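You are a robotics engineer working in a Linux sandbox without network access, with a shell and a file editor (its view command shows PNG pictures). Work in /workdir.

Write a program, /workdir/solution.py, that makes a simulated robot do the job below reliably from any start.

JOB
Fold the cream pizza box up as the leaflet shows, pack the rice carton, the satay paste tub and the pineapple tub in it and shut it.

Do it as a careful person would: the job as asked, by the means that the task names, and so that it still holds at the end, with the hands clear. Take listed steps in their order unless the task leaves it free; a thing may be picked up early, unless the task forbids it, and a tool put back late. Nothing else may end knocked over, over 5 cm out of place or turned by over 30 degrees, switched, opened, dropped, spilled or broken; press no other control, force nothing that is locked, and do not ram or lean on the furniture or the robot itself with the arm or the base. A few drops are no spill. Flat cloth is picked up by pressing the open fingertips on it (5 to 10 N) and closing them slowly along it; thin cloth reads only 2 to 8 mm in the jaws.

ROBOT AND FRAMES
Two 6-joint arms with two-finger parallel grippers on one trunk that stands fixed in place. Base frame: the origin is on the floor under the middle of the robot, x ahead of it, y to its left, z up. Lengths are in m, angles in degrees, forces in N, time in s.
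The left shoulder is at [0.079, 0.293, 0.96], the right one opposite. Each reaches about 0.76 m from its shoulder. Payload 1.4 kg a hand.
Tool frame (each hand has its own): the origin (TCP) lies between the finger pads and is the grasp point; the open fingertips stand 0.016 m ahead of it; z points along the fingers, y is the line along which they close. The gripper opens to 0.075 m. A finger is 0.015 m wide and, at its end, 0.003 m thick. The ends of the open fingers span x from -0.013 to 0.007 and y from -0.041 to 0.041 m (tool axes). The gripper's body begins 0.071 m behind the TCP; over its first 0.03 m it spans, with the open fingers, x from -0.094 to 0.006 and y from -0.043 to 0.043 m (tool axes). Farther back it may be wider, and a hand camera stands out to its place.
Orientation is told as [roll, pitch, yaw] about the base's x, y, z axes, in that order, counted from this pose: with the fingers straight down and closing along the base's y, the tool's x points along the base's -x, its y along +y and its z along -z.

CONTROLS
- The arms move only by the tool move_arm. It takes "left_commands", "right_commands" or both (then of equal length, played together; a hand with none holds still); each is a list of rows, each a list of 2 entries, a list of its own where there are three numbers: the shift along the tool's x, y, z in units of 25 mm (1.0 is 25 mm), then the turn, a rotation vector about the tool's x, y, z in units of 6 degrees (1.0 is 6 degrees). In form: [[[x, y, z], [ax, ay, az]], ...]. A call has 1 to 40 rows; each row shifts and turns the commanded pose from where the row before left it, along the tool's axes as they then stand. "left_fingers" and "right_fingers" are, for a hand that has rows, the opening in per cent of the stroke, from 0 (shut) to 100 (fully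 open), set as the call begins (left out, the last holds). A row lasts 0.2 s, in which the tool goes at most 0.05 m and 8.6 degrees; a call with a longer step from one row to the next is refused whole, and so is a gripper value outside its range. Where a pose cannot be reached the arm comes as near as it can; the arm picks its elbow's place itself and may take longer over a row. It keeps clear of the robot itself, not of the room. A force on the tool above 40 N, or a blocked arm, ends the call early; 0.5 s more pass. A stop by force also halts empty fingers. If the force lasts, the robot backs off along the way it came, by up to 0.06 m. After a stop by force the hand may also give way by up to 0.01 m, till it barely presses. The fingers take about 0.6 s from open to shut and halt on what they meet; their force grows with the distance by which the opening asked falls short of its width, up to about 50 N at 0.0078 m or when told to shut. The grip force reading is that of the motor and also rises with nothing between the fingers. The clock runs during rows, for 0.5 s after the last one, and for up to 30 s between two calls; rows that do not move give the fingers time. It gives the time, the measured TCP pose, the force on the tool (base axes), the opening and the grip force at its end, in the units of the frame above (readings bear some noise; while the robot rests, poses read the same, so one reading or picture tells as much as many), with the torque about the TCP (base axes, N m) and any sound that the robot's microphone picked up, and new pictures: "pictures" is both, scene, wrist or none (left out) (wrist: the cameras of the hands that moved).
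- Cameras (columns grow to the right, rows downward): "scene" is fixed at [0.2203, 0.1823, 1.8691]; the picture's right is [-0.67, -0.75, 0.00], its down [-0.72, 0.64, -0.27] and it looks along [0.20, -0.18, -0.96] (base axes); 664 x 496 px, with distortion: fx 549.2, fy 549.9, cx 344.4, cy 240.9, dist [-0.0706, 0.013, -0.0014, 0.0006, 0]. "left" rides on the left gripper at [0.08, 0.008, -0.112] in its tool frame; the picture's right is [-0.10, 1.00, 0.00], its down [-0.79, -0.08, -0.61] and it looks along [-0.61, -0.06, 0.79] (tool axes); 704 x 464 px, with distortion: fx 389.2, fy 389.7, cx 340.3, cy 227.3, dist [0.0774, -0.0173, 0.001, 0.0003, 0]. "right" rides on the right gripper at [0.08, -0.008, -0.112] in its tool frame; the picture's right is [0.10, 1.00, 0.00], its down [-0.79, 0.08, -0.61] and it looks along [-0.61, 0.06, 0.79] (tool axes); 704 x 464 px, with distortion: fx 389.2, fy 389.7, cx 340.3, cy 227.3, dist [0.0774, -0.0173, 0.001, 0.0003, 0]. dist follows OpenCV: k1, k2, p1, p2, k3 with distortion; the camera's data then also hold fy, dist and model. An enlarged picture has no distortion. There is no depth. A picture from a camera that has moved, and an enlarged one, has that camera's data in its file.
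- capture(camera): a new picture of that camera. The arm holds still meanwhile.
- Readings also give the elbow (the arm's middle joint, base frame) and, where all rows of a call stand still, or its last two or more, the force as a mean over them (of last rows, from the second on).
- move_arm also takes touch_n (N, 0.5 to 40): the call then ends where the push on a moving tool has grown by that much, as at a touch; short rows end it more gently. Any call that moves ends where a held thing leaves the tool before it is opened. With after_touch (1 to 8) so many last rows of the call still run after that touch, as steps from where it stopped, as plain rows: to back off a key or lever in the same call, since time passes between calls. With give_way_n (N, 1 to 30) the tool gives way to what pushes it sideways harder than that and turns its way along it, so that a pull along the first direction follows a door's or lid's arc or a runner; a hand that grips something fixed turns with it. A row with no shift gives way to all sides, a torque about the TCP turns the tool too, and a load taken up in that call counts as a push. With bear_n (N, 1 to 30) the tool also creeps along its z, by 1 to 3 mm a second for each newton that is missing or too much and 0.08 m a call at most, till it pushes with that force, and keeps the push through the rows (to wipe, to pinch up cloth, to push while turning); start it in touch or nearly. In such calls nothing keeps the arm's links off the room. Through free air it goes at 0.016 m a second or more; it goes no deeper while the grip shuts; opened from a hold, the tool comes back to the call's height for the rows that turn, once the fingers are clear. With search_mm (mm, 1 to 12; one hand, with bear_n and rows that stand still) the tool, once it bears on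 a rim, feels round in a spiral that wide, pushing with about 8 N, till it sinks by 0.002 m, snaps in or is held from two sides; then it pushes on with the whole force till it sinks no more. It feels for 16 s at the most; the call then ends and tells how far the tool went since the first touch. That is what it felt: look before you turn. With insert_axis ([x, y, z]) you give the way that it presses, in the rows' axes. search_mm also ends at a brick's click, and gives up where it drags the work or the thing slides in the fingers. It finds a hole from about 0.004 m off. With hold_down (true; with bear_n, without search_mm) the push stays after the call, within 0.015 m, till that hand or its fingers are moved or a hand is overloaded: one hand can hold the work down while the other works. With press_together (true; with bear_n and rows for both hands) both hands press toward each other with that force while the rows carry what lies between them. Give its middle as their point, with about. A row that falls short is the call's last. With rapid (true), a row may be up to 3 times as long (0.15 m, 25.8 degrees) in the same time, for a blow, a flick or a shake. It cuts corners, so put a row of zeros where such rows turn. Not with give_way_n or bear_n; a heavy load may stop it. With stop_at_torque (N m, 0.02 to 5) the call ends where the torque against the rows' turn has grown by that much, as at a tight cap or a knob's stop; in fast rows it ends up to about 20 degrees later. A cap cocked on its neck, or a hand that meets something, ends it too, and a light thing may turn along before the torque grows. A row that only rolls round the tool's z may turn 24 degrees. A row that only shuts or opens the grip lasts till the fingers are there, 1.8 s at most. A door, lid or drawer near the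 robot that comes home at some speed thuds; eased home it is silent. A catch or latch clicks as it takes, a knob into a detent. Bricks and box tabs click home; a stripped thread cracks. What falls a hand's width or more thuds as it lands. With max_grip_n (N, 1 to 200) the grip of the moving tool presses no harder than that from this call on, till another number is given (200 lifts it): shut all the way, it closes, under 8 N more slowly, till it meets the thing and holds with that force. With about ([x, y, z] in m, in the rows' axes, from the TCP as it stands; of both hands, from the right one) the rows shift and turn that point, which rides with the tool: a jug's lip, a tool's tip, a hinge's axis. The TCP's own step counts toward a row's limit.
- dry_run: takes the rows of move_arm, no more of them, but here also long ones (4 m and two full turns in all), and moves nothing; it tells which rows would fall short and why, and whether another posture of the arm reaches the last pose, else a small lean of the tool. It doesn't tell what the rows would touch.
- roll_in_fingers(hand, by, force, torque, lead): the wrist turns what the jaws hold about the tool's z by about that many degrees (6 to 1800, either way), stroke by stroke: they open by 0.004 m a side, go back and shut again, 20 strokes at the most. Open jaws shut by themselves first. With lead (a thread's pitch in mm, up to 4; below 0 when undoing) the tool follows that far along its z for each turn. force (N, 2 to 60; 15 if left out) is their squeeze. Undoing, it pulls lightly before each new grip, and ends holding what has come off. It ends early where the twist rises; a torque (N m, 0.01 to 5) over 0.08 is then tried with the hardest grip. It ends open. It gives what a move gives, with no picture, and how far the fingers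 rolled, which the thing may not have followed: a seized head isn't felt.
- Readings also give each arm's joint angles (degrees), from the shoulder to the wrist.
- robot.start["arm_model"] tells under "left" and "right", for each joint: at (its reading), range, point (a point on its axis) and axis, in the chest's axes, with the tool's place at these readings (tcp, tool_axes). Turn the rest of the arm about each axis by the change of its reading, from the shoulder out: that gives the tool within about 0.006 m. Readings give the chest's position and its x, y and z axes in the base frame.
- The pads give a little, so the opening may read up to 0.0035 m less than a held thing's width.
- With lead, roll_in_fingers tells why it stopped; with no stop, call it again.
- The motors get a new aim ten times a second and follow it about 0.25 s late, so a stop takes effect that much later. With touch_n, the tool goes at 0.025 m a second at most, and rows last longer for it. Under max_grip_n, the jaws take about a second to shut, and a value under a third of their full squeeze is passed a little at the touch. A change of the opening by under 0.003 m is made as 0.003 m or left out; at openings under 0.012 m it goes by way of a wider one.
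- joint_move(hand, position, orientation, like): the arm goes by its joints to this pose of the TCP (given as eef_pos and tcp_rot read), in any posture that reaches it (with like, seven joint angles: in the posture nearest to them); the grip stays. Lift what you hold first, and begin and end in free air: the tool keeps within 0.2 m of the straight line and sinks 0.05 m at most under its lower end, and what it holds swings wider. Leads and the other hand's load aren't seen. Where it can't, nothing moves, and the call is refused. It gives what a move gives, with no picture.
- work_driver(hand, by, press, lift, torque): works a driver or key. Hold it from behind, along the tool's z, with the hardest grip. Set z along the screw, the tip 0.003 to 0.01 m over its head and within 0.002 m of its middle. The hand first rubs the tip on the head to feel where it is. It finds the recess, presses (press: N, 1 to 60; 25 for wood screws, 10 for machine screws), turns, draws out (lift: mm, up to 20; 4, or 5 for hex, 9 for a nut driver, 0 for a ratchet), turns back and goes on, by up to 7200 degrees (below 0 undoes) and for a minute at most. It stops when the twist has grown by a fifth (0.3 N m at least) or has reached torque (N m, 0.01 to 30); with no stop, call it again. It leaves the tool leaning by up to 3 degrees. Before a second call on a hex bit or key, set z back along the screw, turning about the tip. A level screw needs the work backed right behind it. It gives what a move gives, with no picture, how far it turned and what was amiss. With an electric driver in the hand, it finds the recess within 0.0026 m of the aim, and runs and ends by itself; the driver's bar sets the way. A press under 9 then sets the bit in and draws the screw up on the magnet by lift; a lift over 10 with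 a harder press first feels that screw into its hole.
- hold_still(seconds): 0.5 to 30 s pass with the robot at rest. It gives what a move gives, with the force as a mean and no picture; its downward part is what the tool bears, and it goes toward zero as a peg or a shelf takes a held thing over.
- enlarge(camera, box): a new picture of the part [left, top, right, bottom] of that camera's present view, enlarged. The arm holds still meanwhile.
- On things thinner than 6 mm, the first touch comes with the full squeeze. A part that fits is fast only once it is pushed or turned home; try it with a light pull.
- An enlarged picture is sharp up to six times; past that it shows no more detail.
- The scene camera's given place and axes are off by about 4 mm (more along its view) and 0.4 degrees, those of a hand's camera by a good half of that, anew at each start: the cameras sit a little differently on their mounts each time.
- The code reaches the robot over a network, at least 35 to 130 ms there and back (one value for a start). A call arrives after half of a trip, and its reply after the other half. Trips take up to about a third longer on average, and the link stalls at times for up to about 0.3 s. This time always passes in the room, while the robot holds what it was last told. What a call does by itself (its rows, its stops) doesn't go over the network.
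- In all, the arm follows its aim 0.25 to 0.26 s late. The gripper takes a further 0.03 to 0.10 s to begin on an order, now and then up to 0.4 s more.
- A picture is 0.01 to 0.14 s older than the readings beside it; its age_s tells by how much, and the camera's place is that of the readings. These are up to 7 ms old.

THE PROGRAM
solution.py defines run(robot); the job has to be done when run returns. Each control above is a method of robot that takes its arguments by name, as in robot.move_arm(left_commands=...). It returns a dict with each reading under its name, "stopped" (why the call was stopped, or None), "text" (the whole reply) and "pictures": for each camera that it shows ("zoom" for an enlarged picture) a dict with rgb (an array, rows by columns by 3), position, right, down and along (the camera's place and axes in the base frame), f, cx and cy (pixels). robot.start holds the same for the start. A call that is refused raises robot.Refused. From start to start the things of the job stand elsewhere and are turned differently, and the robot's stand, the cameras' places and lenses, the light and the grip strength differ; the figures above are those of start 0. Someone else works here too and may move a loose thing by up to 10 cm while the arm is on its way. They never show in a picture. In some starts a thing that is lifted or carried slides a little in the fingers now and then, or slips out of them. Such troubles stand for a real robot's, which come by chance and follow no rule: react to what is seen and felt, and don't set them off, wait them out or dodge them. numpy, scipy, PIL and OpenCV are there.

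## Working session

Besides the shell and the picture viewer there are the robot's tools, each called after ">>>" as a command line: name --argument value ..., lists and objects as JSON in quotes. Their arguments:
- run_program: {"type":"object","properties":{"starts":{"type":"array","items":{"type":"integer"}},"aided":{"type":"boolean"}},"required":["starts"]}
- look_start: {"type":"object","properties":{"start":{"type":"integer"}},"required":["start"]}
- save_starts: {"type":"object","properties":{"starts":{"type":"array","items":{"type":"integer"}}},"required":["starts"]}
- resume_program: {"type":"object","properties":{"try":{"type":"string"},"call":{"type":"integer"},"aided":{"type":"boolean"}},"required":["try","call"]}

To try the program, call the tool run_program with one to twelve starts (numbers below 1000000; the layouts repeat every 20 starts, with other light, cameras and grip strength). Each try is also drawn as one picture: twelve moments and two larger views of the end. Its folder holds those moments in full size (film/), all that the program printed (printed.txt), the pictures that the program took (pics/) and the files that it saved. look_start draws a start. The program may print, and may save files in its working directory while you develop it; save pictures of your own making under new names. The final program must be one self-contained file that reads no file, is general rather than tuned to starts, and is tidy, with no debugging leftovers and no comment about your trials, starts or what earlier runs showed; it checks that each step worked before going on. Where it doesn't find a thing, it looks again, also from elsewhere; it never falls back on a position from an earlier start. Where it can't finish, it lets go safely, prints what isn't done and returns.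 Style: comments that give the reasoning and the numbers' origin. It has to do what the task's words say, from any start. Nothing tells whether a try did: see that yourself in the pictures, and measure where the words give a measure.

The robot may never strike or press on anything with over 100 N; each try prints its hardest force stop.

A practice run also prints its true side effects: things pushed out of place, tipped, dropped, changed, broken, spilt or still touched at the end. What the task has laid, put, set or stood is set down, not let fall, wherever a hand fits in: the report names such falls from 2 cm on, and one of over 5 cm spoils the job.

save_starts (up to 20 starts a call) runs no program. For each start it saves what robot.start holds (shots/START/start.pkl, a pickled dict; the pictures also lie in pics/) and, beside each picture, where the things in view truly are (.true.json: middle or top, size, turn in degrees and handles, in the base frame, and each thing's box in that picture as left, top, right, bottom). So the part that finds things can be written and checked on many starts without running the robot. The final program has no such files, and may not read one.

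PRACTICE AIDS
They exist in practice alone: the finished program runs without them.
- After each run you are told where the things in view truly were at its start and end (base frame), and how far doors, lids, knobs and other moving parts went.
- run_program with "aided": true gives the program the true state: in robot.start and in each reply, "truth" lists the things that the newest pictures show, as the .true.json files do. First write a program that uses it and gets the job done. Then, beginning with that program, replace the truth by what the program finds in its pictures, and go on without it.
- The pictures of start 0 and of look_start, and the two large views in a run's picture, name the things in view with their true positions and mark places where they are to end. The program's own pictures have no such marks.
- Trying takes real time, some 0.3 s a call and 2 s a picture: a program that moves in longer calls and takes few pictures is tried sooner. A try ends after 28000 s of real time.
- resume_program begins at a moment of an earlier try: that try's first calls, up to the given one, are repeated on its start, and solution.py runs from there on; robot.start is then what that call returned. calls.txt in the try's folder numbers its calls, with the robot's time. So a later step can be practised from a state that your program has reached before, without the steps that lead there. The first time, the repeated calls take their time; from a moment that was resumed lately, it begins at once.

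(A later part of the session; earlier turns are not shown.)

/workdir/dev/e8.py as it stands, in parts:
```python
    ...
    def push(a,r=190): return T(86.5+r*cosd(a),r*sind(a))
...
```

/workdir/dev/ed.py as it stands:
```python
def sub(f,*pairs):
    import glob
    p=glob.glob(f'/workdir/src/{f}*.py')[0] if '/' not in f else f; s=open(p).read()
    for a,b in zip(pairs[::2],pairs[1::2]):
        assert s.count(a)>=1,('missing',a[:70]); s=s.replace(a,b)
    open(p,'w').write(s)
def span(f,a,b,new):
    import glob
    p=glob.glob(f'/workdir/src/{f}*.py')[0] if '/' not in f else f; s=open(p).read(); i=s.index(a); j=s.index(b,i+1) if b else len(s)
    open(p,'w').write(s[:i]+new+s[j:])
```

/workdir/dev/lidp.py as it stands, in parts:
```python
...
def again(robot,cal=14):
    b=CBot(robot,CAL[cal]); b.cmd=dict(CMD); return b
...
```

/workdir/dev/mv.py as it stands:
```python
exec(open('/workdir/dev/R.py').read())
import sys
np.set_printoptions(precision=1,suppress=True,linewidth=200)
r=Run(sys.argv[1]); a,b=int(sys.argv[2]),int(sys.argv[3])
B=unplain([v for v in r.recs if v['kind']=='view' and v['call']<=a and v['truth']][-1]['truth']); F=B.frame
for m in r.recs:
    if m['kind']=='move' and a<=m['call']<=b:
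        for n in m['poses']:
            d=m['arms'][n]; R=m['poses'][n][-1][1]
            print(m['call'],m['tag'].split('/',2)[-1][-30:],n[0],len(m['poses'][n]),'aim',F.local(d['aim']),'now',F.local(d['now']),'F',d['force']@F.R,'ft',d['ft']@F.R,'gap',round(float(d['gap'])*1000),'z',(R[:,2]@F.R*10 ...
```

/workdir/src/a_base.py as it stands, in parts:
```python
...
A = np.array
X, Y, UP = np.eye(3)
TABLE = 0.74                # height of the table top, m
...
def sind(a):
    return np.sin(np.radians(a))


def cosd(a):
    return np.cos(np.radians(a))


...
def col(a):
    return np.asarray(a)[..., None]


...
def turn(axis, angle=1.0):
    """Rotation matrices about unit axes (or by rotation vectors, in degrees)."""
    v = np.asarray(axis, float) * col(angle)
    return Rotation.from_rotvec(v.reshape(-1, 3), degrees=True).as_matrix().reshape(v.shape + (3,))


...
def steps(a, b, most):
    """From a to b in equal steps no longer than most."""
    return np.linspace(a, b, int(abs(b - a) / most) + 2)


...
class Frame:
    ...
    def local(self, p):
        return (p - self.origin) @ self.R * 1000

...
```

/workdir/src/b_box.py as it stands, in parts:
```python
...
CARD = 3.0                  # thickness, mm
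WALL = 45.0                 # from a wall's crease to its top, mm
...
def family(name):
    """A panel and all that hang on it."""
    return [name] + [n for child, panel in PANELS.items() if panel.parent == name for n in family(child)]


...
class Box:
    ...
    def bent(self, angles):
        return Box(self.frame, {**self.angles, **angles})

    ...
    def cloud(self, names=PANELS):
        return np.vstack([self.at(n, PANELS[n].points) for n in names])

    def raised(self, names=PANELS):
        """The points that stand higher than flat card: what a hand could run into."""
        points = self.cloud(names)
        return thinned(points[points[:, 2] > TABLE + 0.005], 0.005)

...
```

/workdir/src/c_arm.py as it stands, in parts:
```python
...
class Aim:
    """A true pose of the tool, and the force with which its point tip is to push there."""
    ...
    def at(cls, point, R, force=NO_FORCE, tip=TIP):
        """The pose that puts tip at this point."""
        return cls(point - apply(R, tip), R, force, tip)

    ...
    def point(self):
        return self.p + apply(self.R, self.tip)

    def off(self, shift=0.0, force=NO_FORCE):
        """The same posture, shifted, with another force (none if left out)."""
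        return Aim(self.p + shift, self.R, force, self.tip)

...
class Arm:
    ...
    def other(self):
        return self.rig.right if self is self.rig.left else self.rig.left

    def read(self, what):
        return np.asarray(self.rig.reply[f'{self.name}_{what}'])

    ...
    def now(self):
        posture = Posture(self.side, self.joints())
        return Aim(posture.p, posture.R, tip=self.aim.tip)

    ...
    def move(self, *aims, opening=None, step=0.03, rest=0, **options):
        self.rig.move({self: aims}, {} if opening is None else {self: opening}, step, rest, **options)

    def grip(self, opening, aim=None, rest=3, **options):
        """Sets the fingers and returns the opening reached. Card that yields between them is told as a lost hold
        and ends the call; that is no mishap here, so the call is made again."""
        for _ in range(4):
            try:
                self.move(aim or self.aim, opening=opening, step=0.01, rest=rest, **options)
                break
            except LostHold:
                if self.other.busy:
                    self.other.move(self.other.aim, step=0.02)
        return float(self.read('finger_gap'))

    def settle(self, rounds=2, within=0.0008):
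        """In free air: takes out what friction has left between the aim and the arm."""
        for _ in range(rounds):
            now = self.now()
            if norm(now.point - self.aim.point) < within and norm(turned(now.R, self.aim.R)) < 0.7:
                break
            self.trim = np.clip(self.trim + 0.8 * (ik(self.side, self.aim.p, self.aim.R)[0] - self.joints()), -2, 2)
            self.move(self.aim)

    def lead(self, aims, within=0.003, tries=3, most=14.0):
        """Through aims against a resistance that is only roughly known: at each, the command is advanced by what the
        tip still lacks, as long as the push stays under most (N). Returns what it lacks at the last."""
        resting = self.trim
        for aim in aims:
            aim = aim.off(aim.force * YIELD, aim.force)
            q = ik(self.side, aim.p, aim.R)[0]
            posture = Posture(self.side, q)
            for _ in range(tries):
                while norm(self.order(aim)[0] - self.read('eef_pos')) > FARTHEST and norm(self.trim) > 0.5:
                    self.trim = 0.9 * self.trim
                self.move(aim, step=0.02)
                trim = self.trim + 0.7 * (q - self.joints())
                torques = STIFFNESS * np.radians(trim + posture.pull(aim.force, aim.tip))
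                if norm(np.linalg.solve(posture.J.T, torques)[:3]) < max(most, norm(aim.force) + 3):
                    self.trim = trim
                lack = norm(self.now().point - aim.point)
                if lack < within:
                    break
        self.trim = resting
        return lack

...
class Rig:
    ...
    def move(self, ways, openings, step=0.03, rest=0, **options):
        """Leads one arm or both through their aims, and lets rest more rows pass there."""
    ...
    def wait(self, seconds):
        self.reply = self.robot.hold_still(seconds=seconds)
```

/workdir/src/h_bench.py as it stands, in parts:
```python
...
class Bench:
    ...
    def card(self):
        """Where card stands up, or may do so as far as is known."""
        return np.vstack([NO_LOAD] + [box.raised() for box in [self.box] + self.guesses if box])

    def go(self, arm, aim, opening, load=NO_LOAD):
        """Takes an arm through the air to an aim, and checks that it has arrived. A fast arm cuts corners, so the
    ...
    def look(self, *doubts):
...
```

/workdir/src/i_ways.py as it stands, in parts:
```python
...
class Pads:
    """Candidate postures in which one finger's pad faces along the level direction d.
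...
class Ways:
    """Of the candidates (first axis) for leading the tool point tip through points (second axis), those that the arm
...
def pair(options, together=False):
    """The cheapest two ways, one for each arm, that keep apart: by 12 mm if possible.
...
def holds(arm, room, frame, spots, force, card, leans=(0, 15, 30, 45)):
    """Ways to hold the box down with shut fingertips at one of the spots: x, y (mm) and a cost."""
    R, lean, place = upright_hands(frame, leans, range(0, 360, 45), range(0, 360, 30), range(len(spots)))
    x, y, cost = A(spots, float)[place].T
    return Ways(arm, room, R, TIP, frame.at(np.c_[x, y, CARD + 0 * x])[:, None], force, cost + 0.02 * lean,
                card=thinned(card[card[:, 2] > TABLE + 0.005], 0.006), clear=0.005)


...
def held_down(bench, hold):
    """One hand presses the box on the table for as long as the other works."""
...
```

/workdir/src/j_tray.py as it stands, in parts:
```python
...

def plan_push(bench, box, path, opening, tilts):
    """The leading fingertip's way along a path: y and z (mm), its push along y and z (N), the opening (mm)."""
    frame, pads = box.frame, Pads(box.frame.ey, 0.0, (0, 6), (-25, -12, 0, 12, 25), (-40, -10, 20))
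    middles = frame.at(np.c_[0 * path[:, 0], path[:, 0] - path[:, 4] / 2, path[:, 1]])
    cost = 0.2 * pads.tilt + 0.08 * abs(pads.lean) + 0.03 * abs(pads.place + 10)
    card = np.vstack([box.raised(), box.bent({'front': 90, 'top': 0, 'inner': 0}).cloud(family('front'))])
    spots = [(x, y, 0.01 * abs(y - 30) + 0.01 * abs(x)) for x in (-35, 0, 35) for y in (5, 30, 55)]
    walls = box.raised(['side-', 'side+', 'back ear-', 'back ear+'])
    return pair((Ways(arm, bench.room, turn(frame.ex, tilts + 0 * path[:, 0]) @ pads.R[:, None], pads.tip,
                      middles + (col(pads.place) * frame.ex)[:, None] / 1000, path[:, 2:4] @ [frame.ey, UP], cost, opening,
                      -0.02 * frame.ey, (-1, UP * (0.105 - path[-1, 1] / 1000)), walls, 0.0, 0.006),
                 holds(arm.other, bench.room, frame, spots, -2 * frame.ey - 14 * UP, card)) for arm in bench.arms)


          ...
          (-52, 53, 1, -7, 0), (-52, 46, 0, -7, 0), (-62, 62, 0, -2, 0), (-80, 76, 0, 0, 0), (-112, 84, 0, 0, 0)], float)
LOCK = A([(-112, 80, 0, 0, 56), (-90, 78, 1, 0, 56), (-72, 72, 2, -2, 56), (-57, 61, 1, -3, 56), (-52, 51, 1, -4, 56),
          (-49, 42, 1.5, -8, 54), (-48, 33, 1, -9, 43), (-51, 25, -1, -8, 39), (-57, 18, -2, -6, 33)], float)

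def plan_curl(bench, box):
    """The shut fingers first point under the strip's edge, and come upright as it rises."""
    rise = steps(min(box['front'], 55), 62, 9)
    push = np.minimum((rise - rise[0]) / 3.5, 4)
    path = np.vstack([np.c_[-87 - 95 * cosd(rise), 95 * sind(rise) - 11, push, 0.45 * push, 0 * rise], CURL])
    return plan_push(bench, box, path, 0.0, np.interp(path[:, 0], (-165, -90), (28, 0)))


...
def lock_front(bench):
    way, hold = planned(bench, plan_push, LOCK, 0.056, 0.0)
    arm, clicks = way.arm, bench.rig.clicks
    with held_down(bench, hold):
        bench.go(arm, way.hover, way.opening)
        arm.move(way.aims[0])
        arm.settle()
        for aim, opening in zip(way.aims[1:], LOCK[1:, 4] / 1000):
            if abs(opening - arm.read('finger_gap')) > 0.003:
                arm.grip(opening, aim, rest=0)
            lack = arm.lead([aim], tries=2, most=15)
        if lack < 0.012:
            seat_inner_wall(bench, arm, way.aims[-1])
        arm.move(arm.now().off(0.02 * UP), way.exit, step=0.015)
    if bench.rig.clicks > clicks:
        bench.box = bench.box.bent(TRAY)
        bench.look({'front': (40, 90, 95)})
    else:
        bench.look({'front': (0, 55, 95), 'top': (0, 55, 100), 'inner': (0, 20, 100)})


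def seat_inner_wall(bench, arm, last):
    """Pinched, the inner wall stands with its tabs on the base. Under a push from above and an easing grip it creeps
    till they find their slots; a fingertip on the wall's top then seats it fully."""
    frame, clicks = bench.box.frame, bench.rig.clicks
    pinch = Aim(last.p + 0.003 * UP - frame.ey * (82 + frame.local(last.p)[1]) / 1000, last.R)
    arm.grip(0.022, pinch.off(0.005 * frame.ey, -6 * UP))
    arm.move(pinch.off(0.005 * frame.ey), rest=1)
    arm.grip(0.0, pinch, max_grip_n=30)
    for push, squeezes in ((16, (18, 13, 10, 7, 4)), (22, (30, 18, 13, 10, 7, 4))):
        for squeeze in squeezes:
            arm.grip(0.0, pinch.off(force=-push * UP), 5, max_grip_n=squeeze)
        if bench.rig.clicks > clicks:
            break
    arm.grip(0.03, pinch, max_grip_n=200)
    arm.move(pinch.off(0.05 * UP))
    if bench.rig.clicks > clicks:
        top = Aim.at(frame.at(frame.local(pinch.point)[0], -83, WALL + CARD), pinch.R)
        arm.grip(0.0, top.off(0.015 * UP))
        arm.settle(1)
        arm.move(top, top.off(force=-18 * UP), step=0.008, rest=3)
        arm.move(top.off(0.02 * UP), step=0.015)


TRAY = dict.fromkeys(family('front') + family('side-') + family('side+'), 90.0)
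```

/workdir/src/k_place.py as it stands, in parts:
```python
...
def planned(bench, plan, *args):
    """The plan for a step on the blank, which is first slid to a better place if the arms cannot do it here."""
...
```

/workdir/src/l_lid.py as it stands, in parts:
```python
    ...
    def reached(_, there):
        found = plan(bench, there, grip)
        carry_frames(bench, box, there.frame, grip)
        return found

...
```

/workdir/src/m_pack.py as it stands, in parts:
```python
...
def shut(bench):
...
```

>>> resume_program --try "065_start0" --call 402 --aided true

```text
start 0: the program ran to its end; ended at 917 s after 398 calls; force stops 0; side effects: none; picture: runs/074_start0/film.png
truly, at the start (base frame, m): cream pizza box middle [0.525, 0.201, 0.742], turned 5.0 degrees; rice carton middle [0.539, -0.101, 0.764], turned -34.0 degrees; cream pizza box inside top [0.525, 0.203, 0.743], turned 5.0 degrees; satay paste tub middle [0.441, -0.244, 0.765], turned -34.0 degrees; pineapple tub middle [0.489, -0.174, 0.765], turned -34.0 degrees; cream pizza box left side middle [0.422, 0.191, 0.742], turned to -0.0 degrees (shut 90.0, open 0.0); cream pizza box left front ear middle [0.432, 0.08, 0.742], turned to 0.0 degrees (shut 90.0, open 0.0); cream pizza box left back ear middle [0.412, 0.3, 0.742], turned to -0.0 degrees (shut 90.0, open 0.0); cream pizza box front wall middle [0.535, 0.092, 0.742], turned to -0.0 degrees (shut 90.0, open 0.0); cream pizza box back wall middle [0.515, 0.31, 0.742], turned to -0.0 degrees (shut 90.0, open 0.0); cream pizza box wall top middle [0.538, 0.066, 0.742], turned to 0.0 degrees (shut 90.0, open 0.0); cream pizza box left lid wing middle [0.411, 0.408, 0.741], turned to 0.0 degrees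 (shut 90.0, open 0.0); cream pizza box inner wall middle [0.54, 0.041, 0.742], turned to 0.0 degrees (shut 90.0, open 0.0); cream pizza box lid middle [0.506, 0.413, 0.741], turned to 0.0 degrees (shut 90.0, open 0.0); cream pizza box right side middle [0.629, 0.211, 0.742], turned to -0.0 degrees (shut 90.0, open 0.0); cream pizza box right front ear middle [0.639, 0.099, 0.742], turned to 0.0 degrees (shut 90.0, open 0.0)
truly, at the end (base frame, m): cream pizza box middle [0.416, 0.166, 0.741], turned -9.0 degrees; rice carton middle [0.539, -0.101, 0.764], turned -34.0 degrees; cream pizza box inside top [0.416, 0.168, 0.743], turned -9.0 degrees; satay paste tub middle [0.441, -0.244, 0.765], turned -34.0 degrees; pineapple tub middle [0.489, -0.174, 0.765], turned -34.0 degrees; cream pizza box left back ear middle [0.37, 0.258, 0.767], turned to 88.6 degrees (shut 90.0, open 0.0); cream pizza box back wall middle [0.433, 0.274, 0.742], turned to 1.3 degrees (shut 90.0, open 0.0); cream pizza box inner wall middle [0.398, 0.052, 0.787], turned to 39.7 degrees (shut 90.0, open 0.0); cream pizza box right back ear middle [0.488, 0.239, 0.768], turned to 91.6 degrees (shut 90.0, open 0.0); cream pizza box right front ear middle [0.459, 0.073, 0.768], turned to 85.0 degrees (shut 90.0, open 0.0); cream pizza box wall top middle [0.396, 0.04, 0.765], turned to 56.5 degrees (shut 90.0, open 0.0); cream pizza box left side middle [0.332, 0.179, 0.764], turned to 81.5 degrees (shut 90.0, open 0.0); cream pizza box lid middle [0.449, 0.377, 0.743], turned to -1.2 degrees (shut 90.0, open 0.0); cream pizza box front wall middle [0.4, 0.061, 0.752], turned to 26.5 degrees (shut 90.0, open 0.0); cream pizza box left lid wing middle [0.356, 0.394, 0.743], turned to 0.9 degrees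 (shut 90.0, open 0.0); cream pizza box left front ear middle [0.344, 0.084, 0.768], turned to 71.4 degrees (shut 90.0, open 0.0)
truly, parts that move: cream pizza box left side turns from 90 (shut) to 0 (open) degrees: -0 at the start, -0 to 91 on the way, 81.5 at the end; cream pizza box left front ear turns from 90 (shut) to 0 (open) degrees: 0 at the start, 0 to 120 on the way, 71.4 at the end; cream pizza box left back ear turns from 90 (shut) to 0 (open) degrees: -0 at the start, -0 to 89.1 on the way, 88.6 at the end; cream pizza box front wall turns from 90 (shut) to 0 (open) degrees: -0 at the start, -0 to 94 on the way, 26.5 at the end; cream pizza box back wall turns from 90 (shut) to 0 (open) degrees: -0 at the start, -0 to 1.7 on the way, 1.3 at the end; cream pizza box wall top turns from 90 (shut) to 0 (open) degrees: 0 at the start, 0 to 98.3 on the way, 56.5 at the end; cream pizza box left lid wing turns from 90 (shut) to 0 (open) degrees: 0 at the start, 0 to 1.2 on the way, 0.9 at the end; cream pizza box inner wall turns from 90 (shut) to 0 (open) degrees: 0 at the start, 0 to 79.6 on the way, 39.7 at the end
locking the front wall: stopped in row 3 (right hand): the held thing left the tool; the commanded pose is now the measured one
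```

```bash
cd /workdir; dev/lg 074 | cut -c1-200; dev/fl 074 402 640 | cut -c1-130 | head -50
```

```text
===== 074_start0

[402 597] rock_tray front  -> 412,158,-7 F28 s-83 fe-88 be-89 s+75 fe+86 be+92
[434 630] curl_front  -> 412,158,-7 F53 s-86 s+81 T51 I4
[494 684] lock_front
[540 719] ~ fold_tray/lock_front/grip/play stopped in row 2 (right hand): the held thing left the tool []
[544 722] ~ fold_tray/lock_front/grip/play stopped in row 3 (right hand): the held thing left the tool []
[548 725] ~ fold_tray/lock_front/grip/play stopped in row 5 (right hand): the held thing left the tool []
[552 728] ~ fold_tray/lock_front/grip/play stopped in row 2 (right hand): the held thing left the tool []
[556 731] ~ fold_tray/lock_front/lead/play stopped in row 3 (right hand): the held thing left the tool []
[557 731] !! locking the front wall: stopped in row 3 (right hand): the held thing left the tool
[557 731] back_off  -> 411,173,-9 T57 I20
[571 746] lock_front
[621 778] ~ fold_tray/lock_front/grip/play stopped in row 2 (right hand): the held thing left the tool []  -> 411,170,-9 I47
[647 799] lock_front
[685 828] ~ fold_tray/lock_front/grip/play stopped in row 4 (right hand): the held thing left the tool []  -> 412,170,-9 T45 I35
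[723 856] lock_front
[774 894] ~ fold_tray/lock_front/grip/play stopped in row 4 (right hand): the held thing left the tool []  -> 411,169,-9 F26 s-82 fe-71 T56 I40
[800 916] Traceback (most recent call last):    File "solution.py", line 2594, in run
    File "solution.py", line 2437, in fold_tray
    File "solution.py", line 2410, in insist
    raise GiveUp(what)
    <run_path>.GiveUp: locking the front wall

[800 916] END real 504 cpu 16 mem 187 true [0.411 0.169 -9.129 0.] F26 T56 I40 s-82 fe-71 be-89 s+81 fe+85 be+92
404 l [-194 228 235]>[-193 227 234]F[2 1 1] @414,159,-8 s-82 fe-88 be-89 s+75 fe+87 be+92
417 r [-59 -81 22]>[-59 -82 21]F[-1 -1 0] @413,157,-8 fe-90
419 r [-60 -82 20]>[-61 -85 18]F[0 8 2] @414,159,-8 fe-88 F55
421 r [-59 -81 22]>[-59 -82 22]F[0 0 -0] @412,158,-7 F28
456 r [-10 -112 84]>[-5 -99 89]F[-1 -3 -0]  F79 T6 I5 L-2
458 r [-10 -86 86]>[-5 -76 89]F[-2 -5 -0]  fe-94 fe+92 F91 T8 I7
462 r [-10 -71 81]>[-8 -60 82]F[-2 -5 2]  fe-120 fe+103 F93 T21 I13
466 r [-10 -60 69]>[-9 -49 69]F[1 0 4]  s-80 fe+108 T45
468 r [-10 -60 69]>[-9 -49 68]F[1 -1 4]  fe-118
470 r [-10 -52 59]>[-9 -47 60]F[0 -5 5]  fe-111 s+80 fe+112 T57
474 r [-10 -51 49]>[-10 -48 54]F[1 3 9]  s-84 s+84 T68
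476 r [-10 -51 49]>[-8 -50 52]F[-2 -2 8]  I15
478 r [-10 -52 42]>[-8 -53 42]F[0 0 8]  s-91 fe-100 s+92 fe+104 F88 T90
481 r [-10 -112 105]>[-9 -114 96]F[0 0 -1]  s-86 fe-88 s+81 fe+87 F53 T51 I4
515 r [-10 -117 78]>[-9 -113 78]F[-1 -3 -0]  F66 T54
517 r [-10 -117 78]>[-10 -114 77]F[-1 -3 -1]  T57
519 r [-10 -99 71]>[-10 -91 68]F[0 -4 -0]  F80 T65
521 r [-10 -99 71]>[-10 -93 70]F[1 0 -0]  F78
523 r [-10 -84 59]>[-10 -81 58]F[-1 0 3]  fe-91 s+84 fe+99 F87 T73 I8
527 r [-10 -79 49]>[-11 -76 47]F[-1 -3 3]  s-88 fe-96 s+89 fe+102 F91 T83 I10
531 r [-10 -75 37]>[-13 -72 29]F[0 -2 5]  s-91 fe-94 s+92 fe+95 T98 I19
535 r [-10 -70 33]>[-17 -66 14]F[-2 -1 6]  fe-92 fe+93 I29
541 r [-12 -73 25]>[-15 -68 7]F[1 0 -0] @414,160,-7 fe-90 fe+90 F88 I38 L0
545 r [-12 -75 25]>[-15 -68 7]F[1 1 1] @415,162,-7 
549 r [-14 -77 25]>[-15 -67 6]F[0 1 -0] @417,164,-7 
557 r [-16 -80 20]>[-14 -67 6]F[0 0 0] @419,166,-7 
573 l [-35 30 33]>[-35 29 35]F[-3 0 1] @411,173,-9 s-86 fe-88 s+81 fe+87 F53 T57 I20 B2
594 r [-40 -99 71]>[-40 -91 70]F[0 -2 0]  F66 T64
598 r [-40 -84 59]>[-41 -82 58]F[0 -2 2]  fe+93 F70 T73 I24
602 r [-40 -79 49]>[-40 -75 47]F[-1 -2 1]  s+86 fe+102 F78 T76 I27
606 r [-40 -74 37]>[-42 -70 35]F[0 -2 6]  s-88 s+92 F83 T80 I33
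608 r [-40 -74 37]>[-42 -71 35]F[-1 -2 6]  fe-90
610 r [-40 -68 33]>[-43 -67 35]F[0 -2 10]  T76 I39
616 r [-40 -69 25]>[-42 -70 34]F[0 1 11]  fe+100 T73 I46
620 r [-40 -70 20]>[-43 -69 30]F[-1 0 12]  F86 T66 I57
622 r [-41 -72 18]>[-44 -76 12]F[0 0 1] @412,171,-9 s+88 fe+89 F88 T81 I73
626 r [-41 -72 18]>[-45 -84 6]F[0 1 3]  T85 I79
632 r [-41 -70 105]>[-41 -75 99]F[1 4 0]  s-86 fe-88 s+81 fe+86 F53 T57 I47
```

```bash
cd /workdir; cat > /tmp/e.py <<'E'
exec(open('/workdir/dev/ed.py').read())
span('c_','    def grip(','    def settle','''    def push(self, aim, **options):
        """A move against card. Card that yields between the fingers is told as a lost hold and ends the call; that is
        no mishap here, so the call is made again."""
        for _ in range(4):
            try:
                return self.move(aim, **options)
            except LostHold:
                if self.other.busy:
                    self.other.move(self.other.aim, step=0.02)

    def grip(self, opening, aim=None, rest=3, **options):
        """Sets the fingers and returns the opening reached."""
        self.push(aim or self.aim, opening=opening, step=0.01, rest=rest, **options)
        return float(self.read('finger_gap'))

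''')
sub('c_','                self.move(aim, step=0.02)\n                trim =','                self.push(aim, step=0.02)\n                trim =')
span('j_','LOCK = A(','def plan_curl','''LOCK = A([(-112, 80, 0, 0, 56), (-90, 78, 0, 0, 56), (-72, 72, 1, -1, 56), (-57, 61, 1, -2, 56), (-52, 51, 1, -3, 56),
          (-49, 42, 1, -5, 51), (-50, 36, 0, -5, 41), (-54, 32, 0, -6, 35), (-58, 24, 0, -6, 30), (-61, 17, 0, -4, 27)], float)


''')
span('j_','''        for aim, opening in zip(way.aims[1:], LOCK''','''        arm.move(arm.now().off(0.02''','''        for aim, opening in zip(way.aims[1:], LOCK[1:, 4] / 1000):
            if abs(opening - arm.read('finger_gap')) > 0.003:
                arm.grip(opening, aim, rest=0, max_grip_n=30)
            arm.lead([aim], tries=2, most=17)
        if arm.now().point[2] < TABLE + 0.027:
            seat_inner_wall(bench, arm, way.aims[-1])
''')
sub('j_','''    arm.grip(0.022, pinch.off(0.005 * frame.ey, -6 * UP))
    arm.move(pinch.off(0.005 * frame.ey), rest=1)
''','''    arm.grip(0.02, pinch.off(0.004 * frame.ey, -2 * UP))
''')
E
python3 /tmp/e.py && dev/mk cheat=1 from=074_start0:494 until=4 film=lock_front,raise_lid,fold_wing,fold_flap,rock_tray
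```

```text
2603 lines
```

>>> resume_program --try "074_start0" --call 494 --aided true

```text
start 0: the program ran to its end; ended at 1040 s after 432 calls; force stops 0; side effects: none; picture: runs/075_start0/film.png
truly, at the start (base frame, m): cream pizza box middle [0.525, 0.201, 0.742], turned 5.0 degrees; rice carton middle [0.539, -0.101, 0.764], turned -34.0 degrees; cream pizza box inside top [0.525, 0.203, 0.743], turned 5.0 degrees; satay paste tub middle [0.441, -0.244, 0.765], turned -34.0 degrees; pineapple tub middle [0.489, -0.174, 0.765], turned -34.0 degrees; cream pizza box left side middle [0.422, 0.191, 0.742], turned to -0.0 degrees (shut 90.0, open 0.0); cream pizza box left front ear middle [0.432, 0.08, 0.742], turned to 0.0 degrees (shut 90.0, open 0.0); cream pizza box left back ear middle [0.412, 0.3, 0.742], turned to -0.0 degrees (shut 90.0, open 0.0); cream pizza box front wall middle [0.535, 0.092, 0.742], turned to -0.0 degrees (shut 90.0, open 0.0); cream pizza box back wall middle [0.515, 0.31, 0.742], turned to -0.0 degrees (shut 90.0, open 0.0); cream pizza box wall top middle [0.538, 0.066, 0.742], turned to 0.0 degrees (shut 90.0, open 0.0); cream pizza box left lid wing middle [0.411, 0.408, 0.741], turned to 0.0 degrees (shut 90.0, open 0.0); cream pizza box inner wall middle [0.54, 0.041, 0.742], turned to 0.0 degrees (shut 90.0, open 0.0); cream pizza box lid middle [0.506, 0.413, 0.741], turned to 0.0 degrees (shut 90.0, open 0.0); cream pizza box right side middle [0.629, 0.211, 0.742], turned to -0.0 degrees (shut 90.0, open 0.0); cream pizza box right front ear middle [0.639, 0.099, 0.742], turned to 0.0 degrees (shut 90.0, open 0.0)
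truly, at the end (base frame, m): cream pizza box middle [0.416, 0.154, 0.741], turned -7.0 degrees; rice carton middle [0.539, -0.101, 0.764], turned -34.0 degrees; cream pizza box inside top [0.416, 0.156, 0.743], turned -7.0 degrees; satay paste tub middle [0.441, -0.244, 0.765], turned -34.0 degrees; pineapple tub middle [0.489, -0.174, 0.765], turned -34.0 degrees; cream pizza box left back ear middle [0.364, 0.245, 0.77], turned to 88.7 degrees (shut 90.0, open 0.0); cream pizza box back wall middle [0.43, 0.263, 0.742], turned to 1.4 degrees (shut 90.0, open 0.0); cream pizza box lid middle [0.442, 0.366, 0.742], turned to -1.7 degrees (shut 90.0, open 0.0); cream pizza box left lid wing middle [0.349, 0.381, 0.742], turned to 0.8 degrees (shut 90.0, open 0.0); cream pizza box right back ear middle [0.489, 0.228, 0.77], turned to 91.7 degrees (shut 90.0, open 0.0); cream pizza box left front ear middle [0.346, 0.079, 0.771], turned to 90.4 degrees (shut 90.0, open 0.0); cream pizza box left side middle [0.329, 0.165, 0.763], turned to 73.9 degrees (shut 90.0, open 0.0); cream pizza box right lid wing middle [0.536, 0.357, 0.742], turned to 0.8 degrees (shut 90.0, open 0.0); cream pizza box wall top middle [0.4, 0.026, 0.754], turned to 93.9 degrees (shut 90.0, open 0.0); cream pizza box inner wall middle [0.403, 0.048, 0.754], turned to 84.1 degrees (shut 90.0, open 0.0); cream pizza box front wall middle [0.403, 0.046, 0.746], turned to 12.2 degrees (shut 90.0, open 0.0)
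truly, parts that move: cream pizza box left side turns from 90 (shut) to 0 (open) degrees: -0 at the start, -0 to 92 on the way, 73.9 at the end; cream pizza box left front ear turns from 90 (shut) to 0 (open) degrees: 0 at the start, 0 to 120 on the way, 90.4 at the end; cream pizza box left back ear turns from 90 (shut) to 0 (open) degrees: -0 at the start, -0 to 89.1 on the way, 88.7 at the end; cream pizza box front wall turns from 90 (shut) to 0 (open) degrees: -0 at the start, -0.4 to 94 on the way, 12.2 at the end; cream pizza box back wall turns from 90 (shut) to 0 (open) degrees: -0 at the start, -0 to 1.5 on the way, 1.4 at the end; cream pizza box wall top turns from 90 (shut) to 0 (open) degrees: 0 at the start, 0 to 98.5 on the way, 93.9 at the end; cream pizza box left lid wing turns from 90 (shut) to 0 (open) degrees: 0 at the start, 0 to 1.2 on the way, 0.8 at the end; cream pizza box inner wall turns from 90 (shut) to 0 (open) degrees: 0 at the start, 0 to 89.7 on the way, 84.1 at the end
```

```bash
cd /workdir; dev/lg 075 | cut -c1-200; dev/fl 075 520 620 | cut -c1-130 | head -30
```

```text
===== 075_start0

[494 684] lock_front  -> 412,157,-7 F54 T57 I52 s-86 fe-88 be-89 s+82 fe+85 be+92
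[597 774] lock_front  -> 411,158,-7 F24 T54 I48
[706 867] lock_front  -> 411,158,-7 F12 T94 I85 s-75 s+74 fe+89
[817 955] lock_front  -> 411,157,-7
[926 1039] Traceback (most recent call last):    File "solution.py", line 2596, in run
    File "solution.py", line 2439, in fold_tray
    File "solution.py", line 2412, in insist
    raise GiveUp(what)
    <run_path>.GiveUp: locking the front wall

[926 1039] END real 584 cpu 15 mem 182 true [0.411 0.157 -7.129 0.] F12 T94 I84 L-2 s-74 fe-90 be-89 s+73 fe+88 be+92
520 r [-10 -84 60]>[-10 -81 60]F[-1 -2 3] @412,158,-7 F87 T70 I8 L-2 s-86 fe-90 be-89 s+83 fe+99 be+92
524 r [-10 -79 49]>[-10 -76 49]F[-2 -3 2]  F91 T80 I10 s-88 fe-96 s+88 fe+103
528 r [-10 -75 42]>[-11 -73 43]F[2 0 5]  T87 I15 s+91
530 r [-10 -74 39]>[-11 -73 40]F[1 -1 4]  T91 s-90 fe+101
532 r [-10 -70 36]>[-11 -70 38]F[0 -1 5]  F89 T95 fe-91 fe+97
538 r [-10 -72 32]>[-11 -70 36]F[-1 -2 7]  I18
542 r [-10 -72 28]>[-10 -71 32]F[1 0 8]  I25 fe+95
544 r [-10 -73 24]>[-11 -72 28]F[-1 1 6]  T98 I34 fe+92
546 r [-10 -73 20]>[-10 -72 24]F[0 1 6]  I38
548 r [-10 -73 20]>[-11 -71 20]F[2 3 8]  F91 I45
550 r [-10 -75 17]>[-10 -74 17]F[0 1 4]  I50 fe+90
554 r [-5 -78 21]>[-4 -77 19]F[0 0 1]  I59
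556 r [-5 -82 21]>[-3 -78 20]F[-1 -4 1]  T86 I76 s+89 B2
560 r [-5 -82 21]>[-8 -79 17]F[0 -1 16]  F89 I78
568 r [-5 -82 21]>[-10 -81 13]F[0 -1 20]  T78 I88
578 r [-5 -82 21]>[-12 -80 2]F[1 3 14]  I90 s-88
580 r [-5 -81 21]>[-4 -75 16]F[2 4 -0]  I77 fe-89 B0
582 r [-5 -81 71]>[-8 -82 62]F[-1 -1 -0]  F54 T57 I52 s-86 s+82 fe+85 B2
```

```bash
cd /workdir; python3 dev/mv.py 075 548 582 | cut -c1-170 | sed 's/lock_front\///; s/ z \[.*//' ; grep -n "seat\|def roll" -A28 dev/exe.py | grep -n -i -A22 "def roll" | cut -c1-220 | head -50
```

```text
549 grip/push/play r 1 aim [-10.  -74.5  17. ] now [ -9.9 -73.9  17.5] F [ 0.  0. -4.] ft [-0.3  0.8  4.4] gap 27
551 lead/push/play r 1 aim [-10.  -74.5  14.6] now [-10.1 -73.8  17.2] F [ 0.  0. -4.] ft [-0.  -1.4  4.1] gap 27
553 seat_inner_wall/grip/push/play r 5 aim [ -5.  -78.   21.2] now [ -3.9 -76.5  19.1] F [ 0.  0. -2.] ft [0.3 0.4 1.3] gap 22
555 seat_inner_wall/grip/push/play r 4 aim [ -5.  -82.   21.2] now [ -3.4 -78.4  20.1] F [0. 0. 0.] ft [-0.7 -3.7  0.5] gap 19
557 seat_inner_wall/grip/push/play r 14 aim [ -5.  -82.   21.2] now [ -8.3 -79.1  16.7] F [  0.   0. -16.] ft [-1.2 -1.7 15. ] gap 18
559 seat_inner_wall/grip/push/play r 6 aim [ -5.  -82.   21.2] now [ -8.3 -79.2  16.7] F [  0.   0. -16.] ft [-0.  -0.7 15.7] gap 18
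561 seat_inner_wall/grip/push/play r 6 aim [ -5.  -82.   21.2] now [ -8.2 -79.2  16.7] F [  0.   0. -16.] ft [-1.3 -0.4 15.5] gap 18
563 seat_inner_wall/grip/push/play r 6 aim [ -5.  -82.   21.2] now [ -8.2 -79.2  16.7] F [  0.   0. -16.] ft [ 0.4 -0.7 15.9] gap 18
565 seat_inner_wall/grip/push/play r 6 aim [ -5.  -82.   21.2] now [ -8.4 -79.5  15.4] F [  0.   0. -16.] ft [ 0.5  0.6 13.9] gap 19
567 seat_inner_wall/grip/push/play r 8 aim [ -5.  -82.   21.2] now [-10.2 -80.9  13.3] F [  0.   0. -22.] ft [-0.5 -1.  20.2] gap 17
569 seat_inner_wall/grip/push/play r 6 aim [ -5.  -82.   21.2] now [-10.5 -81.   13.3] F [  0.   0. -22.] ft [-0.9 -1.9 21.4] gap 17
571 seat_inner_wall/grip/push/play r 6 aim [ -5.  -82.   21.2] now [-10.  -80.6  13.7] F [  0.   0. -22.] ft [ 0.9 -0.5 21.2] gap 17
573 seat_inner_wall/grip/push/play r 6 aim [ -5.  -82.   21.2] now [-10.3 -80.8  13.2] F [  0.   0. -22.] ft [ 0.3  0.5 18.2] gap 17
575 seat_inner_wall/grip/push/play r 6 aim [ -5.  -82.   21.2] now [-10.3 -80.8  13. ] F [  0.   0. -22.] ft [ 0.2  0.5 18.4] gap 17
577 seat_inner_wall/grip/push/play r 6 aim [ -5.  -82.   21.2] now [-11.9 -79.8   2. ] F [  0.   0. -22.] ft [ 1.1  2.9 13.6] gap 19
579 seat_inner_wall/grip/push/play r 15 aim [ -5.  -82.   21.2] now [ -4.1 -75.8  16.4] F [0. 0. 0.] ft [ 1.8  3.8 -0.4] gap 30
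581 seat_inner_wall/play r 2 aim [ -5.  -82.   71.2] now [ -8.4 -83.2  62. ] F [0. 0. 0.] ft [-0.9 -0.8 -0.2] gap 30
1:82:def roll(b,F,st):
2-83-    W,w,H,o=plan_roll(F,st); h=W.h; way=W.way(w); press(b,H,o); b.tips(H.h,F); p,R,f,tip=way[0]
3-84-    travel(b,h,p-F.ey*.02,R,47); b.move(h,(p,R)); b.settle(h)
4-85-    def each(i,k): b.tips(h,F,f'{i} {k}'); shot(b,F,f'roll{i}',*FR,'side-','side+','fear-','fear+',cams=(h,))
5-86-    lead(b,h,[x+((0,0,0),) for x in way[1:]],n=2,each=each,fmax=18); p,R,f,tip=way[-1]
6-87-    b.trim[h]*=0; q=p+F.ey*(-82-F.inv(p)[1])/1000+UP*.003; bar=T0
7-88-    b.move(h,(q+F.ey*.006,R,-UP*8,tip),32,hold=3); b.tips(h,F); shot(b,F,'pinch0',*FR,cams=(h,))
8-89-    b.move(h,(q+F.ey*.006,R),hold=1); b.move(h,(q,R),0,hold=5); b.tips(h,F); shot(b,F,'pinch1',*FR,cams=(h,))
9-90-    for D,N in ((0,18),(0,13),(0,10),(0,7),(12,30),(14,18),(14,13),(14,10),(14,7),(14,4)):
10-91-        b.move(h,(q,R,-UP*D,bar),0,hold=5,step=.005,max_grip_n=N); b.tips(h,F); shot(b,F,f'relax{D}_{N}',*FR,cams=(h,))
11-92-    b.move(h,(q,R),40,hold=3); b.move(h,(q+UP*.07,R)); shot(b,F,f'pinchrel',*FR,'side-','side+','fear-','fear+',cams=(h,))
12-93-    park(b,h); unpress(b,H.h); park(b,H.h)
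```

```bash
cd /workdir; ls runs/050*/ | head; for r in 049 050; do f=$(ls runs/$r*/log.txt runs/$r*/printed.txt 2>/dev/null | head -1); echo == $f; grep -E -B1 "roll1[01]|pinch|relax" $f | cut -c1-170 | sed 's/  */ /g' | head -34; done
```

```text
calls.txt
data.pkl
film
film.png
log.txt
pics
printed.txt
rpinch0.pkl
rpinch0.png
rpinch1.pkl
== runs/049_start14/log.txt
10 1 r t 580.9 [-58.3 -92.2 31.9] [-57.9 -56.7 32.3] F [1. 1. 6.]
 ## roll10 t 580.9 front=89.9 top=98.3 inner=30.3 side-=91.7 side+=90.2 fear-=93.2 fear+=91.4 box [0. 0. 1.] -3.0 0
11 1 r t 582.7 [-55.7 -91.5 12.7] [-55.7 -55.8 13.1] F [-2. -0. 6.]
 ## roll11 t 582.7 front=90.0 top=97.0 inner=46.4 side-=91.7 side+=90.2 fear-=92.0 fear+=89.6 box [0. 0. 1.] -3.0 0
 r t 584.3 [-54.4 -89.1 12.2] [-54.5 -64.7 11.9] F [-1. -0. 5.] gap 0.0244 4.0
 ## pinch0 t 584.3 front=90.0 top=97.5 inner=58.6 box [0. 0. 1.] -3.0 0
 r t 587.3 [-56.1 -87.9 17.8] [-56.1 -79.3 17.8] F [ 1. 0. -0.] gap 0.0086 41.9
 ## pinch1 t 587.3 front=89.9 top=72.2 inner=108.0 box [0. 0. 1.] -3.0 0
 r t 590.3 [-56.2 -88. 16.3] [-56.3 -79.3 16.3] F [2. 2. 8.] gap 0.0087 33.0
 ## relax10_30 t 590.3 front=89.9 top=72.4 inner=107.8 box [0. 0. 1.] -3.0 0
 r t 593.5 [-56.3 -88.1 14. ] [-56.4 -79.4 14. ] F [ 4. 2. 18.] gap 0.0087 32.9
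 ## relax22_30 t 593.5 front=89.9 top=72.7 inner=107.6 box [0. 0. 1.] -3.0 0
 r t 595.5 [-56. -88.1 13.7] [-56. -79.1 13.7] F [ 4. 2. 17.] gap 0.009 18.2
 ## relax22_18 t 595.5 front=89.7 top=76.9 inner=103.5 box [0. 0. 1.] -3.0 0
--
 r t 597.5 [-56.2 -88.3 13.2] [-56.2 -79.1 13.2] F [ 3. 2. 18.] gap 0.0092 11.8
 ## relax22_13 t 597.5 front=89.6 top=80.3 inner=100.2 box [0. 0. 1.] -3.0 0
 r t 599.5 [-56.2 -88.3 13.2] [-56.2 -79.1 13.2] F [ 4. 2. 18.] gap 0.0092 12.1
 ## relax22_10 t 599.5 front=89.6 top=80.3 inner=100.1 box [0. 0. 1.] -3.0 0
 r t 601.5 [-56.1 -88.4 13. ] [-56.1 -79. 13. ] F [ 1. 1. 17.] gap 0.0094 6.0
 ## relax22_7 t 601.5 front=89.6 top=81.5 inner=99.0 box [0. 0. 1.] -3.0 0
 r t 603.5 [-56.1 -88.4 13. ] [-56.1 -79. 13. ] F [ 2. 0. 18.] gap 0.0094 6.1
 ## relax22_4 t 603.5 front=89.6 top=82.0 inner=98.5 box [0. 0. 1.] -3.0 0
 ## pinchrel t 606.7 front=89.3 top=89.2 inner=89.9 side-=90.0 side+=89.2 fear-=89.6 fear+=89.6 box [0. 0. 1.] -3.0 0
== runs/050_start14/log.txt
10 1 r t 579.3 [-10.1 -90.1 17. ] [-10.1 -54.4 17.4] F [1. 2. 3.]
 ## roll10 t 579.3 front=90.6 top=98.6 inner=38.1 side-=91.3 side+=91.7 fear-=92.5 fear+=92.0 box [0. 0. 1.] -3.0 0
11 1 r t 581.1 [-11.2 -92.9 13.3] [-11.2 -57.2 13.5] F [-2. 0. 3.]
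 ## roll11 t 581.1 front=90.6 top=98.6 inner=43.2 side-=91.3 side+=91.6 fear-=91.6 fear+=90.9 box [0. 0. 1.] -3.0 0
--
 r t 589.4 [-10.3 -88.1 12.1] [-10.2 -64. 12. ] F [1. 2. 4.] gap 0.0241 1.7
 ## pinch0 t 589.4 front=89.9 top=97.9 inner=58.1 box [-0.1 1. 1. ] -3.0 0
 r t 592.5 [-11. -88.1 18.5] [-11. -79.6 18.4] F [ 0. 0. -0.] gap 0.0085 50.9
 ## pinch1 t 592.5 front=89.8 top=73.1 inner=107.2 box [-1. -0.1 3. ] -3.0 1
 r t 594.5 [-11.5 -88.6 17.6] [-11.5 -79.6 17.5] F [ 0. 1. -0.] gap 0.009 18.4
 ## relax0_18 t 594.5 front=89.8 top=73.3 inner=106.9 box [-0.9 -1.1 3. ] -3.0 1
 r t 596.4 [-11.6 -89.1 18. ] [-11.5 -80. 17.8] F [-0. -1. -0.] gap 0.0091 12.4
 ## relax0_13 t 596.4 front=89.8 top=73.3 inner=106.9 box [-0.9 -1.1 3. ] -3.0 1
 r t 598.4 [-11.5 -89.1 18. ] [-11.4 -80. 17.8] F [ 0. -0. -0.] gap 0.0091 12.0
 ## relax0_10 t 598.4 front=89.8 top=73.3 inner=106.9 box [-0.9 -1.1 3. ] -3.0 1
 r t 600.4 [-11.4 -89.1 18. ] [-11.4 -79.7 17.8] F [ 0. 0. -0.] gap 0.0094 6.3
 ## relax0_7 t 600.4 front=89.8 top=73.5 inner=106.7 box [-0.9 -1.1 3. ] -3.0 1
 r t 603.6 [-10.9 -90.3 14.2] [-10.8 -81.5 14. ] F [ 0. 0. 10.] gap 0.0088 29.5
 ## relax12_30 t 603.6 front=90.0 top=74.2 inner=106.1 box [-0.9 -2. 1. ] -3.0 0
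 r t 605.8 [-10.8 -90.6 13.9] [-10.8 -81.6 13.7] F [-1. 0. 11.] gap 0.009 17.4
 ## relax14_18 t 605.8 front=89.9 top=74.7 inner=105.6 box [-0.9 -2. 1. ] -3.0 0
 r t 607.8 [-11.5 -90.1 13.2] [-11.5 -80.9 13. ] F [ 1. -1. 9.] gap 0.0092 11.7
 ## relax14_13 t 607.8 front=89.8 top=78.5 inner=101.9 box [-0.9 -2. 1. ] -3.0 0
 r t 609.8 [-11.5 -90.2 13.1] [-11.5 -81. 12.9] F [-0. 0. 9.] gap 0.0092 11.5
 ## relax14_10 t 609.8 front=89.7 top=79.3 inner=101.1 box [-0.9 -2. 1. ] -3.0 0
--
 r t 611.8 [-11. -90.9 12. ] [-11. -81.6 11.8] F [-1. -0. 8.] gap 0.0094 6.2
 ## relax14_7 t 611.8 front=89.6 top=81.1 inner=99.4 box [-0.9 -1.1 1. ] -3.0 0
 r t 613.8 [-11.1 -91. 11.8] [-11.1 -81.6 11.6] F [-1. 1. 8.] gap 0.0094 6.2
 ## relax14_4 t 613.8 front=89.6 top=81.1 inner=99.4 box [-0.9 -2. 1. ] -3.0 0
 ## pinchrel t 616.8 front=89.4 top=80.9 inner=98.1 side-=90.6 side+=88.7 fear-=89.6 fear+=89.6 box [-0.9 -2. 1. ] -3.0 0
```

```bash
cd /workdir; cat > /tmp/e.py <<'E'
exec(open('/workdir/dev/ed.py').read())
span('j_','def plan_push','TRAY = dict','''def plan_push(bench, box, path):
    """The leading fingertip's way along a path: y and z (mm), its push along y and z (N), the fingers' opening (mm)
    and how far they point toward the box (degrees)."""
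    frame, pads = box.frame, Pads(box.frame.ey, 0.0, (0, 6), (-25, -12, 0, 12, 25), (-40, -10, 20))
    y, z, _, _, opening, tilt = path.T
    middles = frame.at(np.c_[0 * y, y - opening / 2 * cosd(tilt), z - opening / 2 * sind(tilt)])
    cost = 0.2 * pads.tilt + 0.08 * abs(pads.lean) + 0.03 * abs(pads.place + 10)
    card = np.vstack([box.raised(), box.bent({'front': 90, 'top': 0, 'inner': 0}).cloud(family('front'))])
    spots = [(x, y, 0.01 * abs(y - 30) + 0.01 * abs(x)) for x in (-35, 0, 35) for y in (5, 30, 55)]
    walls, enter = box.raised(['side-', 'side+', 'back ear-', 'back ear+']), 0.02 * (UP - frame.ey)
    return pair((Ways(arm, bench.room, turn(frame.ex, tilt) @ pads.R[:, None], pads.tip,
                      middles + (col(pads.place) * frame.ex)[:, None] / 1000, path[:, 2:4] @ [frame.ey, UP], cost,
                      opening[0] / 1000, enter, (-1, UP * (0.105 - z[-1] / 1000)), walls, 0.0, 0.006),
                 holds(arm.other, bench.room, frame, spots, -2 * frame.ey - 14 * UP, card)) for arm in bench.arms)


# Pushed over in one go, the front strip would drive the ears inward and jam on them. So it is first only curled into
# a hook, and let go. The hook then comes down on the ears from above while the wall still leans out, which presses
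# them level. The other finger brings the wall upright, and the first takes the inner wall down. A hook that has been
# closed before hangs low, and is brought over the ears by its wall.
CURL = [(-112, 84, 3, 1, 0, 8), (-88, 86, 3, 0, 0, 0), (-74, 82, 4, -2, 0, 0), (-62, 72, 3, -5, 0, 0),
        (-54, 63, 2, -6, 0, 0), (-52, 53, 1, -7, 0, 0), (-52, 46, 0, -7, 0, 0)]
UNCURL = [(-62, 62, 0, -2, 0, 0), (-80, 76, 0, 0, 0, 0), (-112, 84, 0, 0, 0, 0)]
OPEN_HOOK = [(-116, 80, 0, 0, 56, 0), (-90, 78, 0, 0, 56, 0), (-72, 72, 1, -1, 56, 0), (-57, 61, 1, -2, 56, 0),
             (-52, 51, 1, -3, 56, 0), (-49, 42, 1, -5, 51, 0)]
LOW_HOOK = [(-89, 60, 0, 0, 56, 26), (-62, 59, 3, 0, 56, 26), (-41, 57, 5, 0, 56, 26), (-47, 43, 3, -2, 46, 10)]
LOCK = [(-50, 36, 0, -5, 41, 0), (-54, 32, 0, -6, 35, 0), (-58, 24, 0, -6, 30, 0), (-62, 15, 0, -4, 26, 0)]


def plan_curl(bench, box):
    """The shut fingers first point under the strip's edge, and come upright as it rises."""
    rise = steps(min(box['front'], 55), 62, 9)
    push = np.minimum((rise - rise[0]) / 4, 3)
    start = np.c_[-87 - 95 * cosd(rise), 95 * sind(rise) - 11, push, push / 2, 0 * rise, np.interp(rise, (30, 62), (28, 16))]
    return plan_push(bench, box, np.vstack([start, CURL, UNCURL]))


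def curl_front(bench):
    way, hold = planned(bench, plan_curl)
    arm, curl, uncurl = way.arm, -len(CURL + UNCURL), -len(UNCURL)
    with held_down(bench, hold):
        bench.go(arm, way.hover, way.opening)
        arm.move(way.aims[0].off(-0.02 * bench.box.frame.ey))
        arm.settle()
        arm.move(*way.aims[:curl + 1], step=0.005)
        arm.lead(way.aims[curl + 1:uncurl], tries=2, most=9)
        bench.rig.wait(3)
        arm.move(*way.aims[uncurl:], way.exit, step=0.015)
    bench.look({'front': (5, 54, 75), 'top': (0, 52, 75), 'inner': (-5, 2, 20)})


def lock_front(bench):
    path = A((LOW_HOOK if bench.box['inner'] > 28 else OPEN_HOOK) + LOCK, float)
    way, hold = planned(bench, plan_push, path)
    arm, clicks = way.arm, bench.rig.clicks
    with held_down(bench, hold):
        bench.go(arm, way.hover, way.opening)
        arm.move(way.aims[0])
        arm.settle()
        for aim, opening in zip(way.aims[1:], path[1:, 4] / 1000):
            if abs(opening - arm.read('finger_gap')) > 0.003:
                arm.grip(opening, aim, rest=0, max_grip_n=30)
            arm.lead([aim], tries=2, most=17)
        if arm.now().point[2] < TABLE + 0.027:
            seat_inner_wall(bench, arm, way.aims[-1])
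        arm.move(arm.now().off(0.02 * UP), way.exit, step=0.015)
    if bench.rig.clicks > clicks:
        bench.box = bench.box.bent(TRAY)
        bench.look({'front': (40, 90, 95)})
    else:
        bench.look({'front': (0, 55, 95), 'top': (0, 55, 100), 'inner': (0, 35, 100)})


def seat_inner_wall(bench, arm, last):
    """The inner wall's tabs scrape over the base, so the fingers rise as they shut. Under a push from above and an
    easing grip it then creeps till the tabs find their slots; a fingertip on the wall's top seats it fully."""
    frame, clicks = bench.box.frame, bench.rig.clicks
    pinch = Aim(last.p + 0.003 * UP - frame.ey * (82 + frame.local(last.p)[1]) / 1000, last.R)
    for lift in (2, 5, 8):
        arm.grip(0.024, pinch.off(0.005 * frame.ey - 0.006 * UP), max_grip_n=200)
        if arm.grip(0.0, pinch.off(force=lift * UP), 5) < 0.0115:       # the double wall reads 9 mm
            break
    else:
        arm.grip(0.03, pinch)
        return
    for push, squeezes in ((14, (18, 13, 10, 7, 4)), (22, (30, 18, 13, 10, 7, 4))):
        for squeeze in squeezes:
            arm.grip(0.0, pinch.off(force=-push * UP), 4, max_grip_n=squeeze)
        if bench.rig.clicks > clicks:
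            break
    arm.grip(0.03, pinch, max_grip_n=200)
    arm.move(pinch.off(0.05 * UP))
    if bench.rig.clicks > clicks:
        top = Aim.at(frame.at(frame.local(pinch.point)[0], -83, WALL + CARD), pinch.R)
        arm.grip(0.0, top.off(0.015 * UP))
        arm.settle(1)
        arm.move(top, top.off(force=-18 * UP), step=0.008, rest=3)
        arm.move(top.off(0.02 * UP), step=0.015)


''')
E
python3 /tmp/e.py && dev/mk cheat=1 from=075_start0:597 until=4 film=lock_front,raise_lid,fold_wing,fold_flap,rock_tray
```

```text
2616 lines
```

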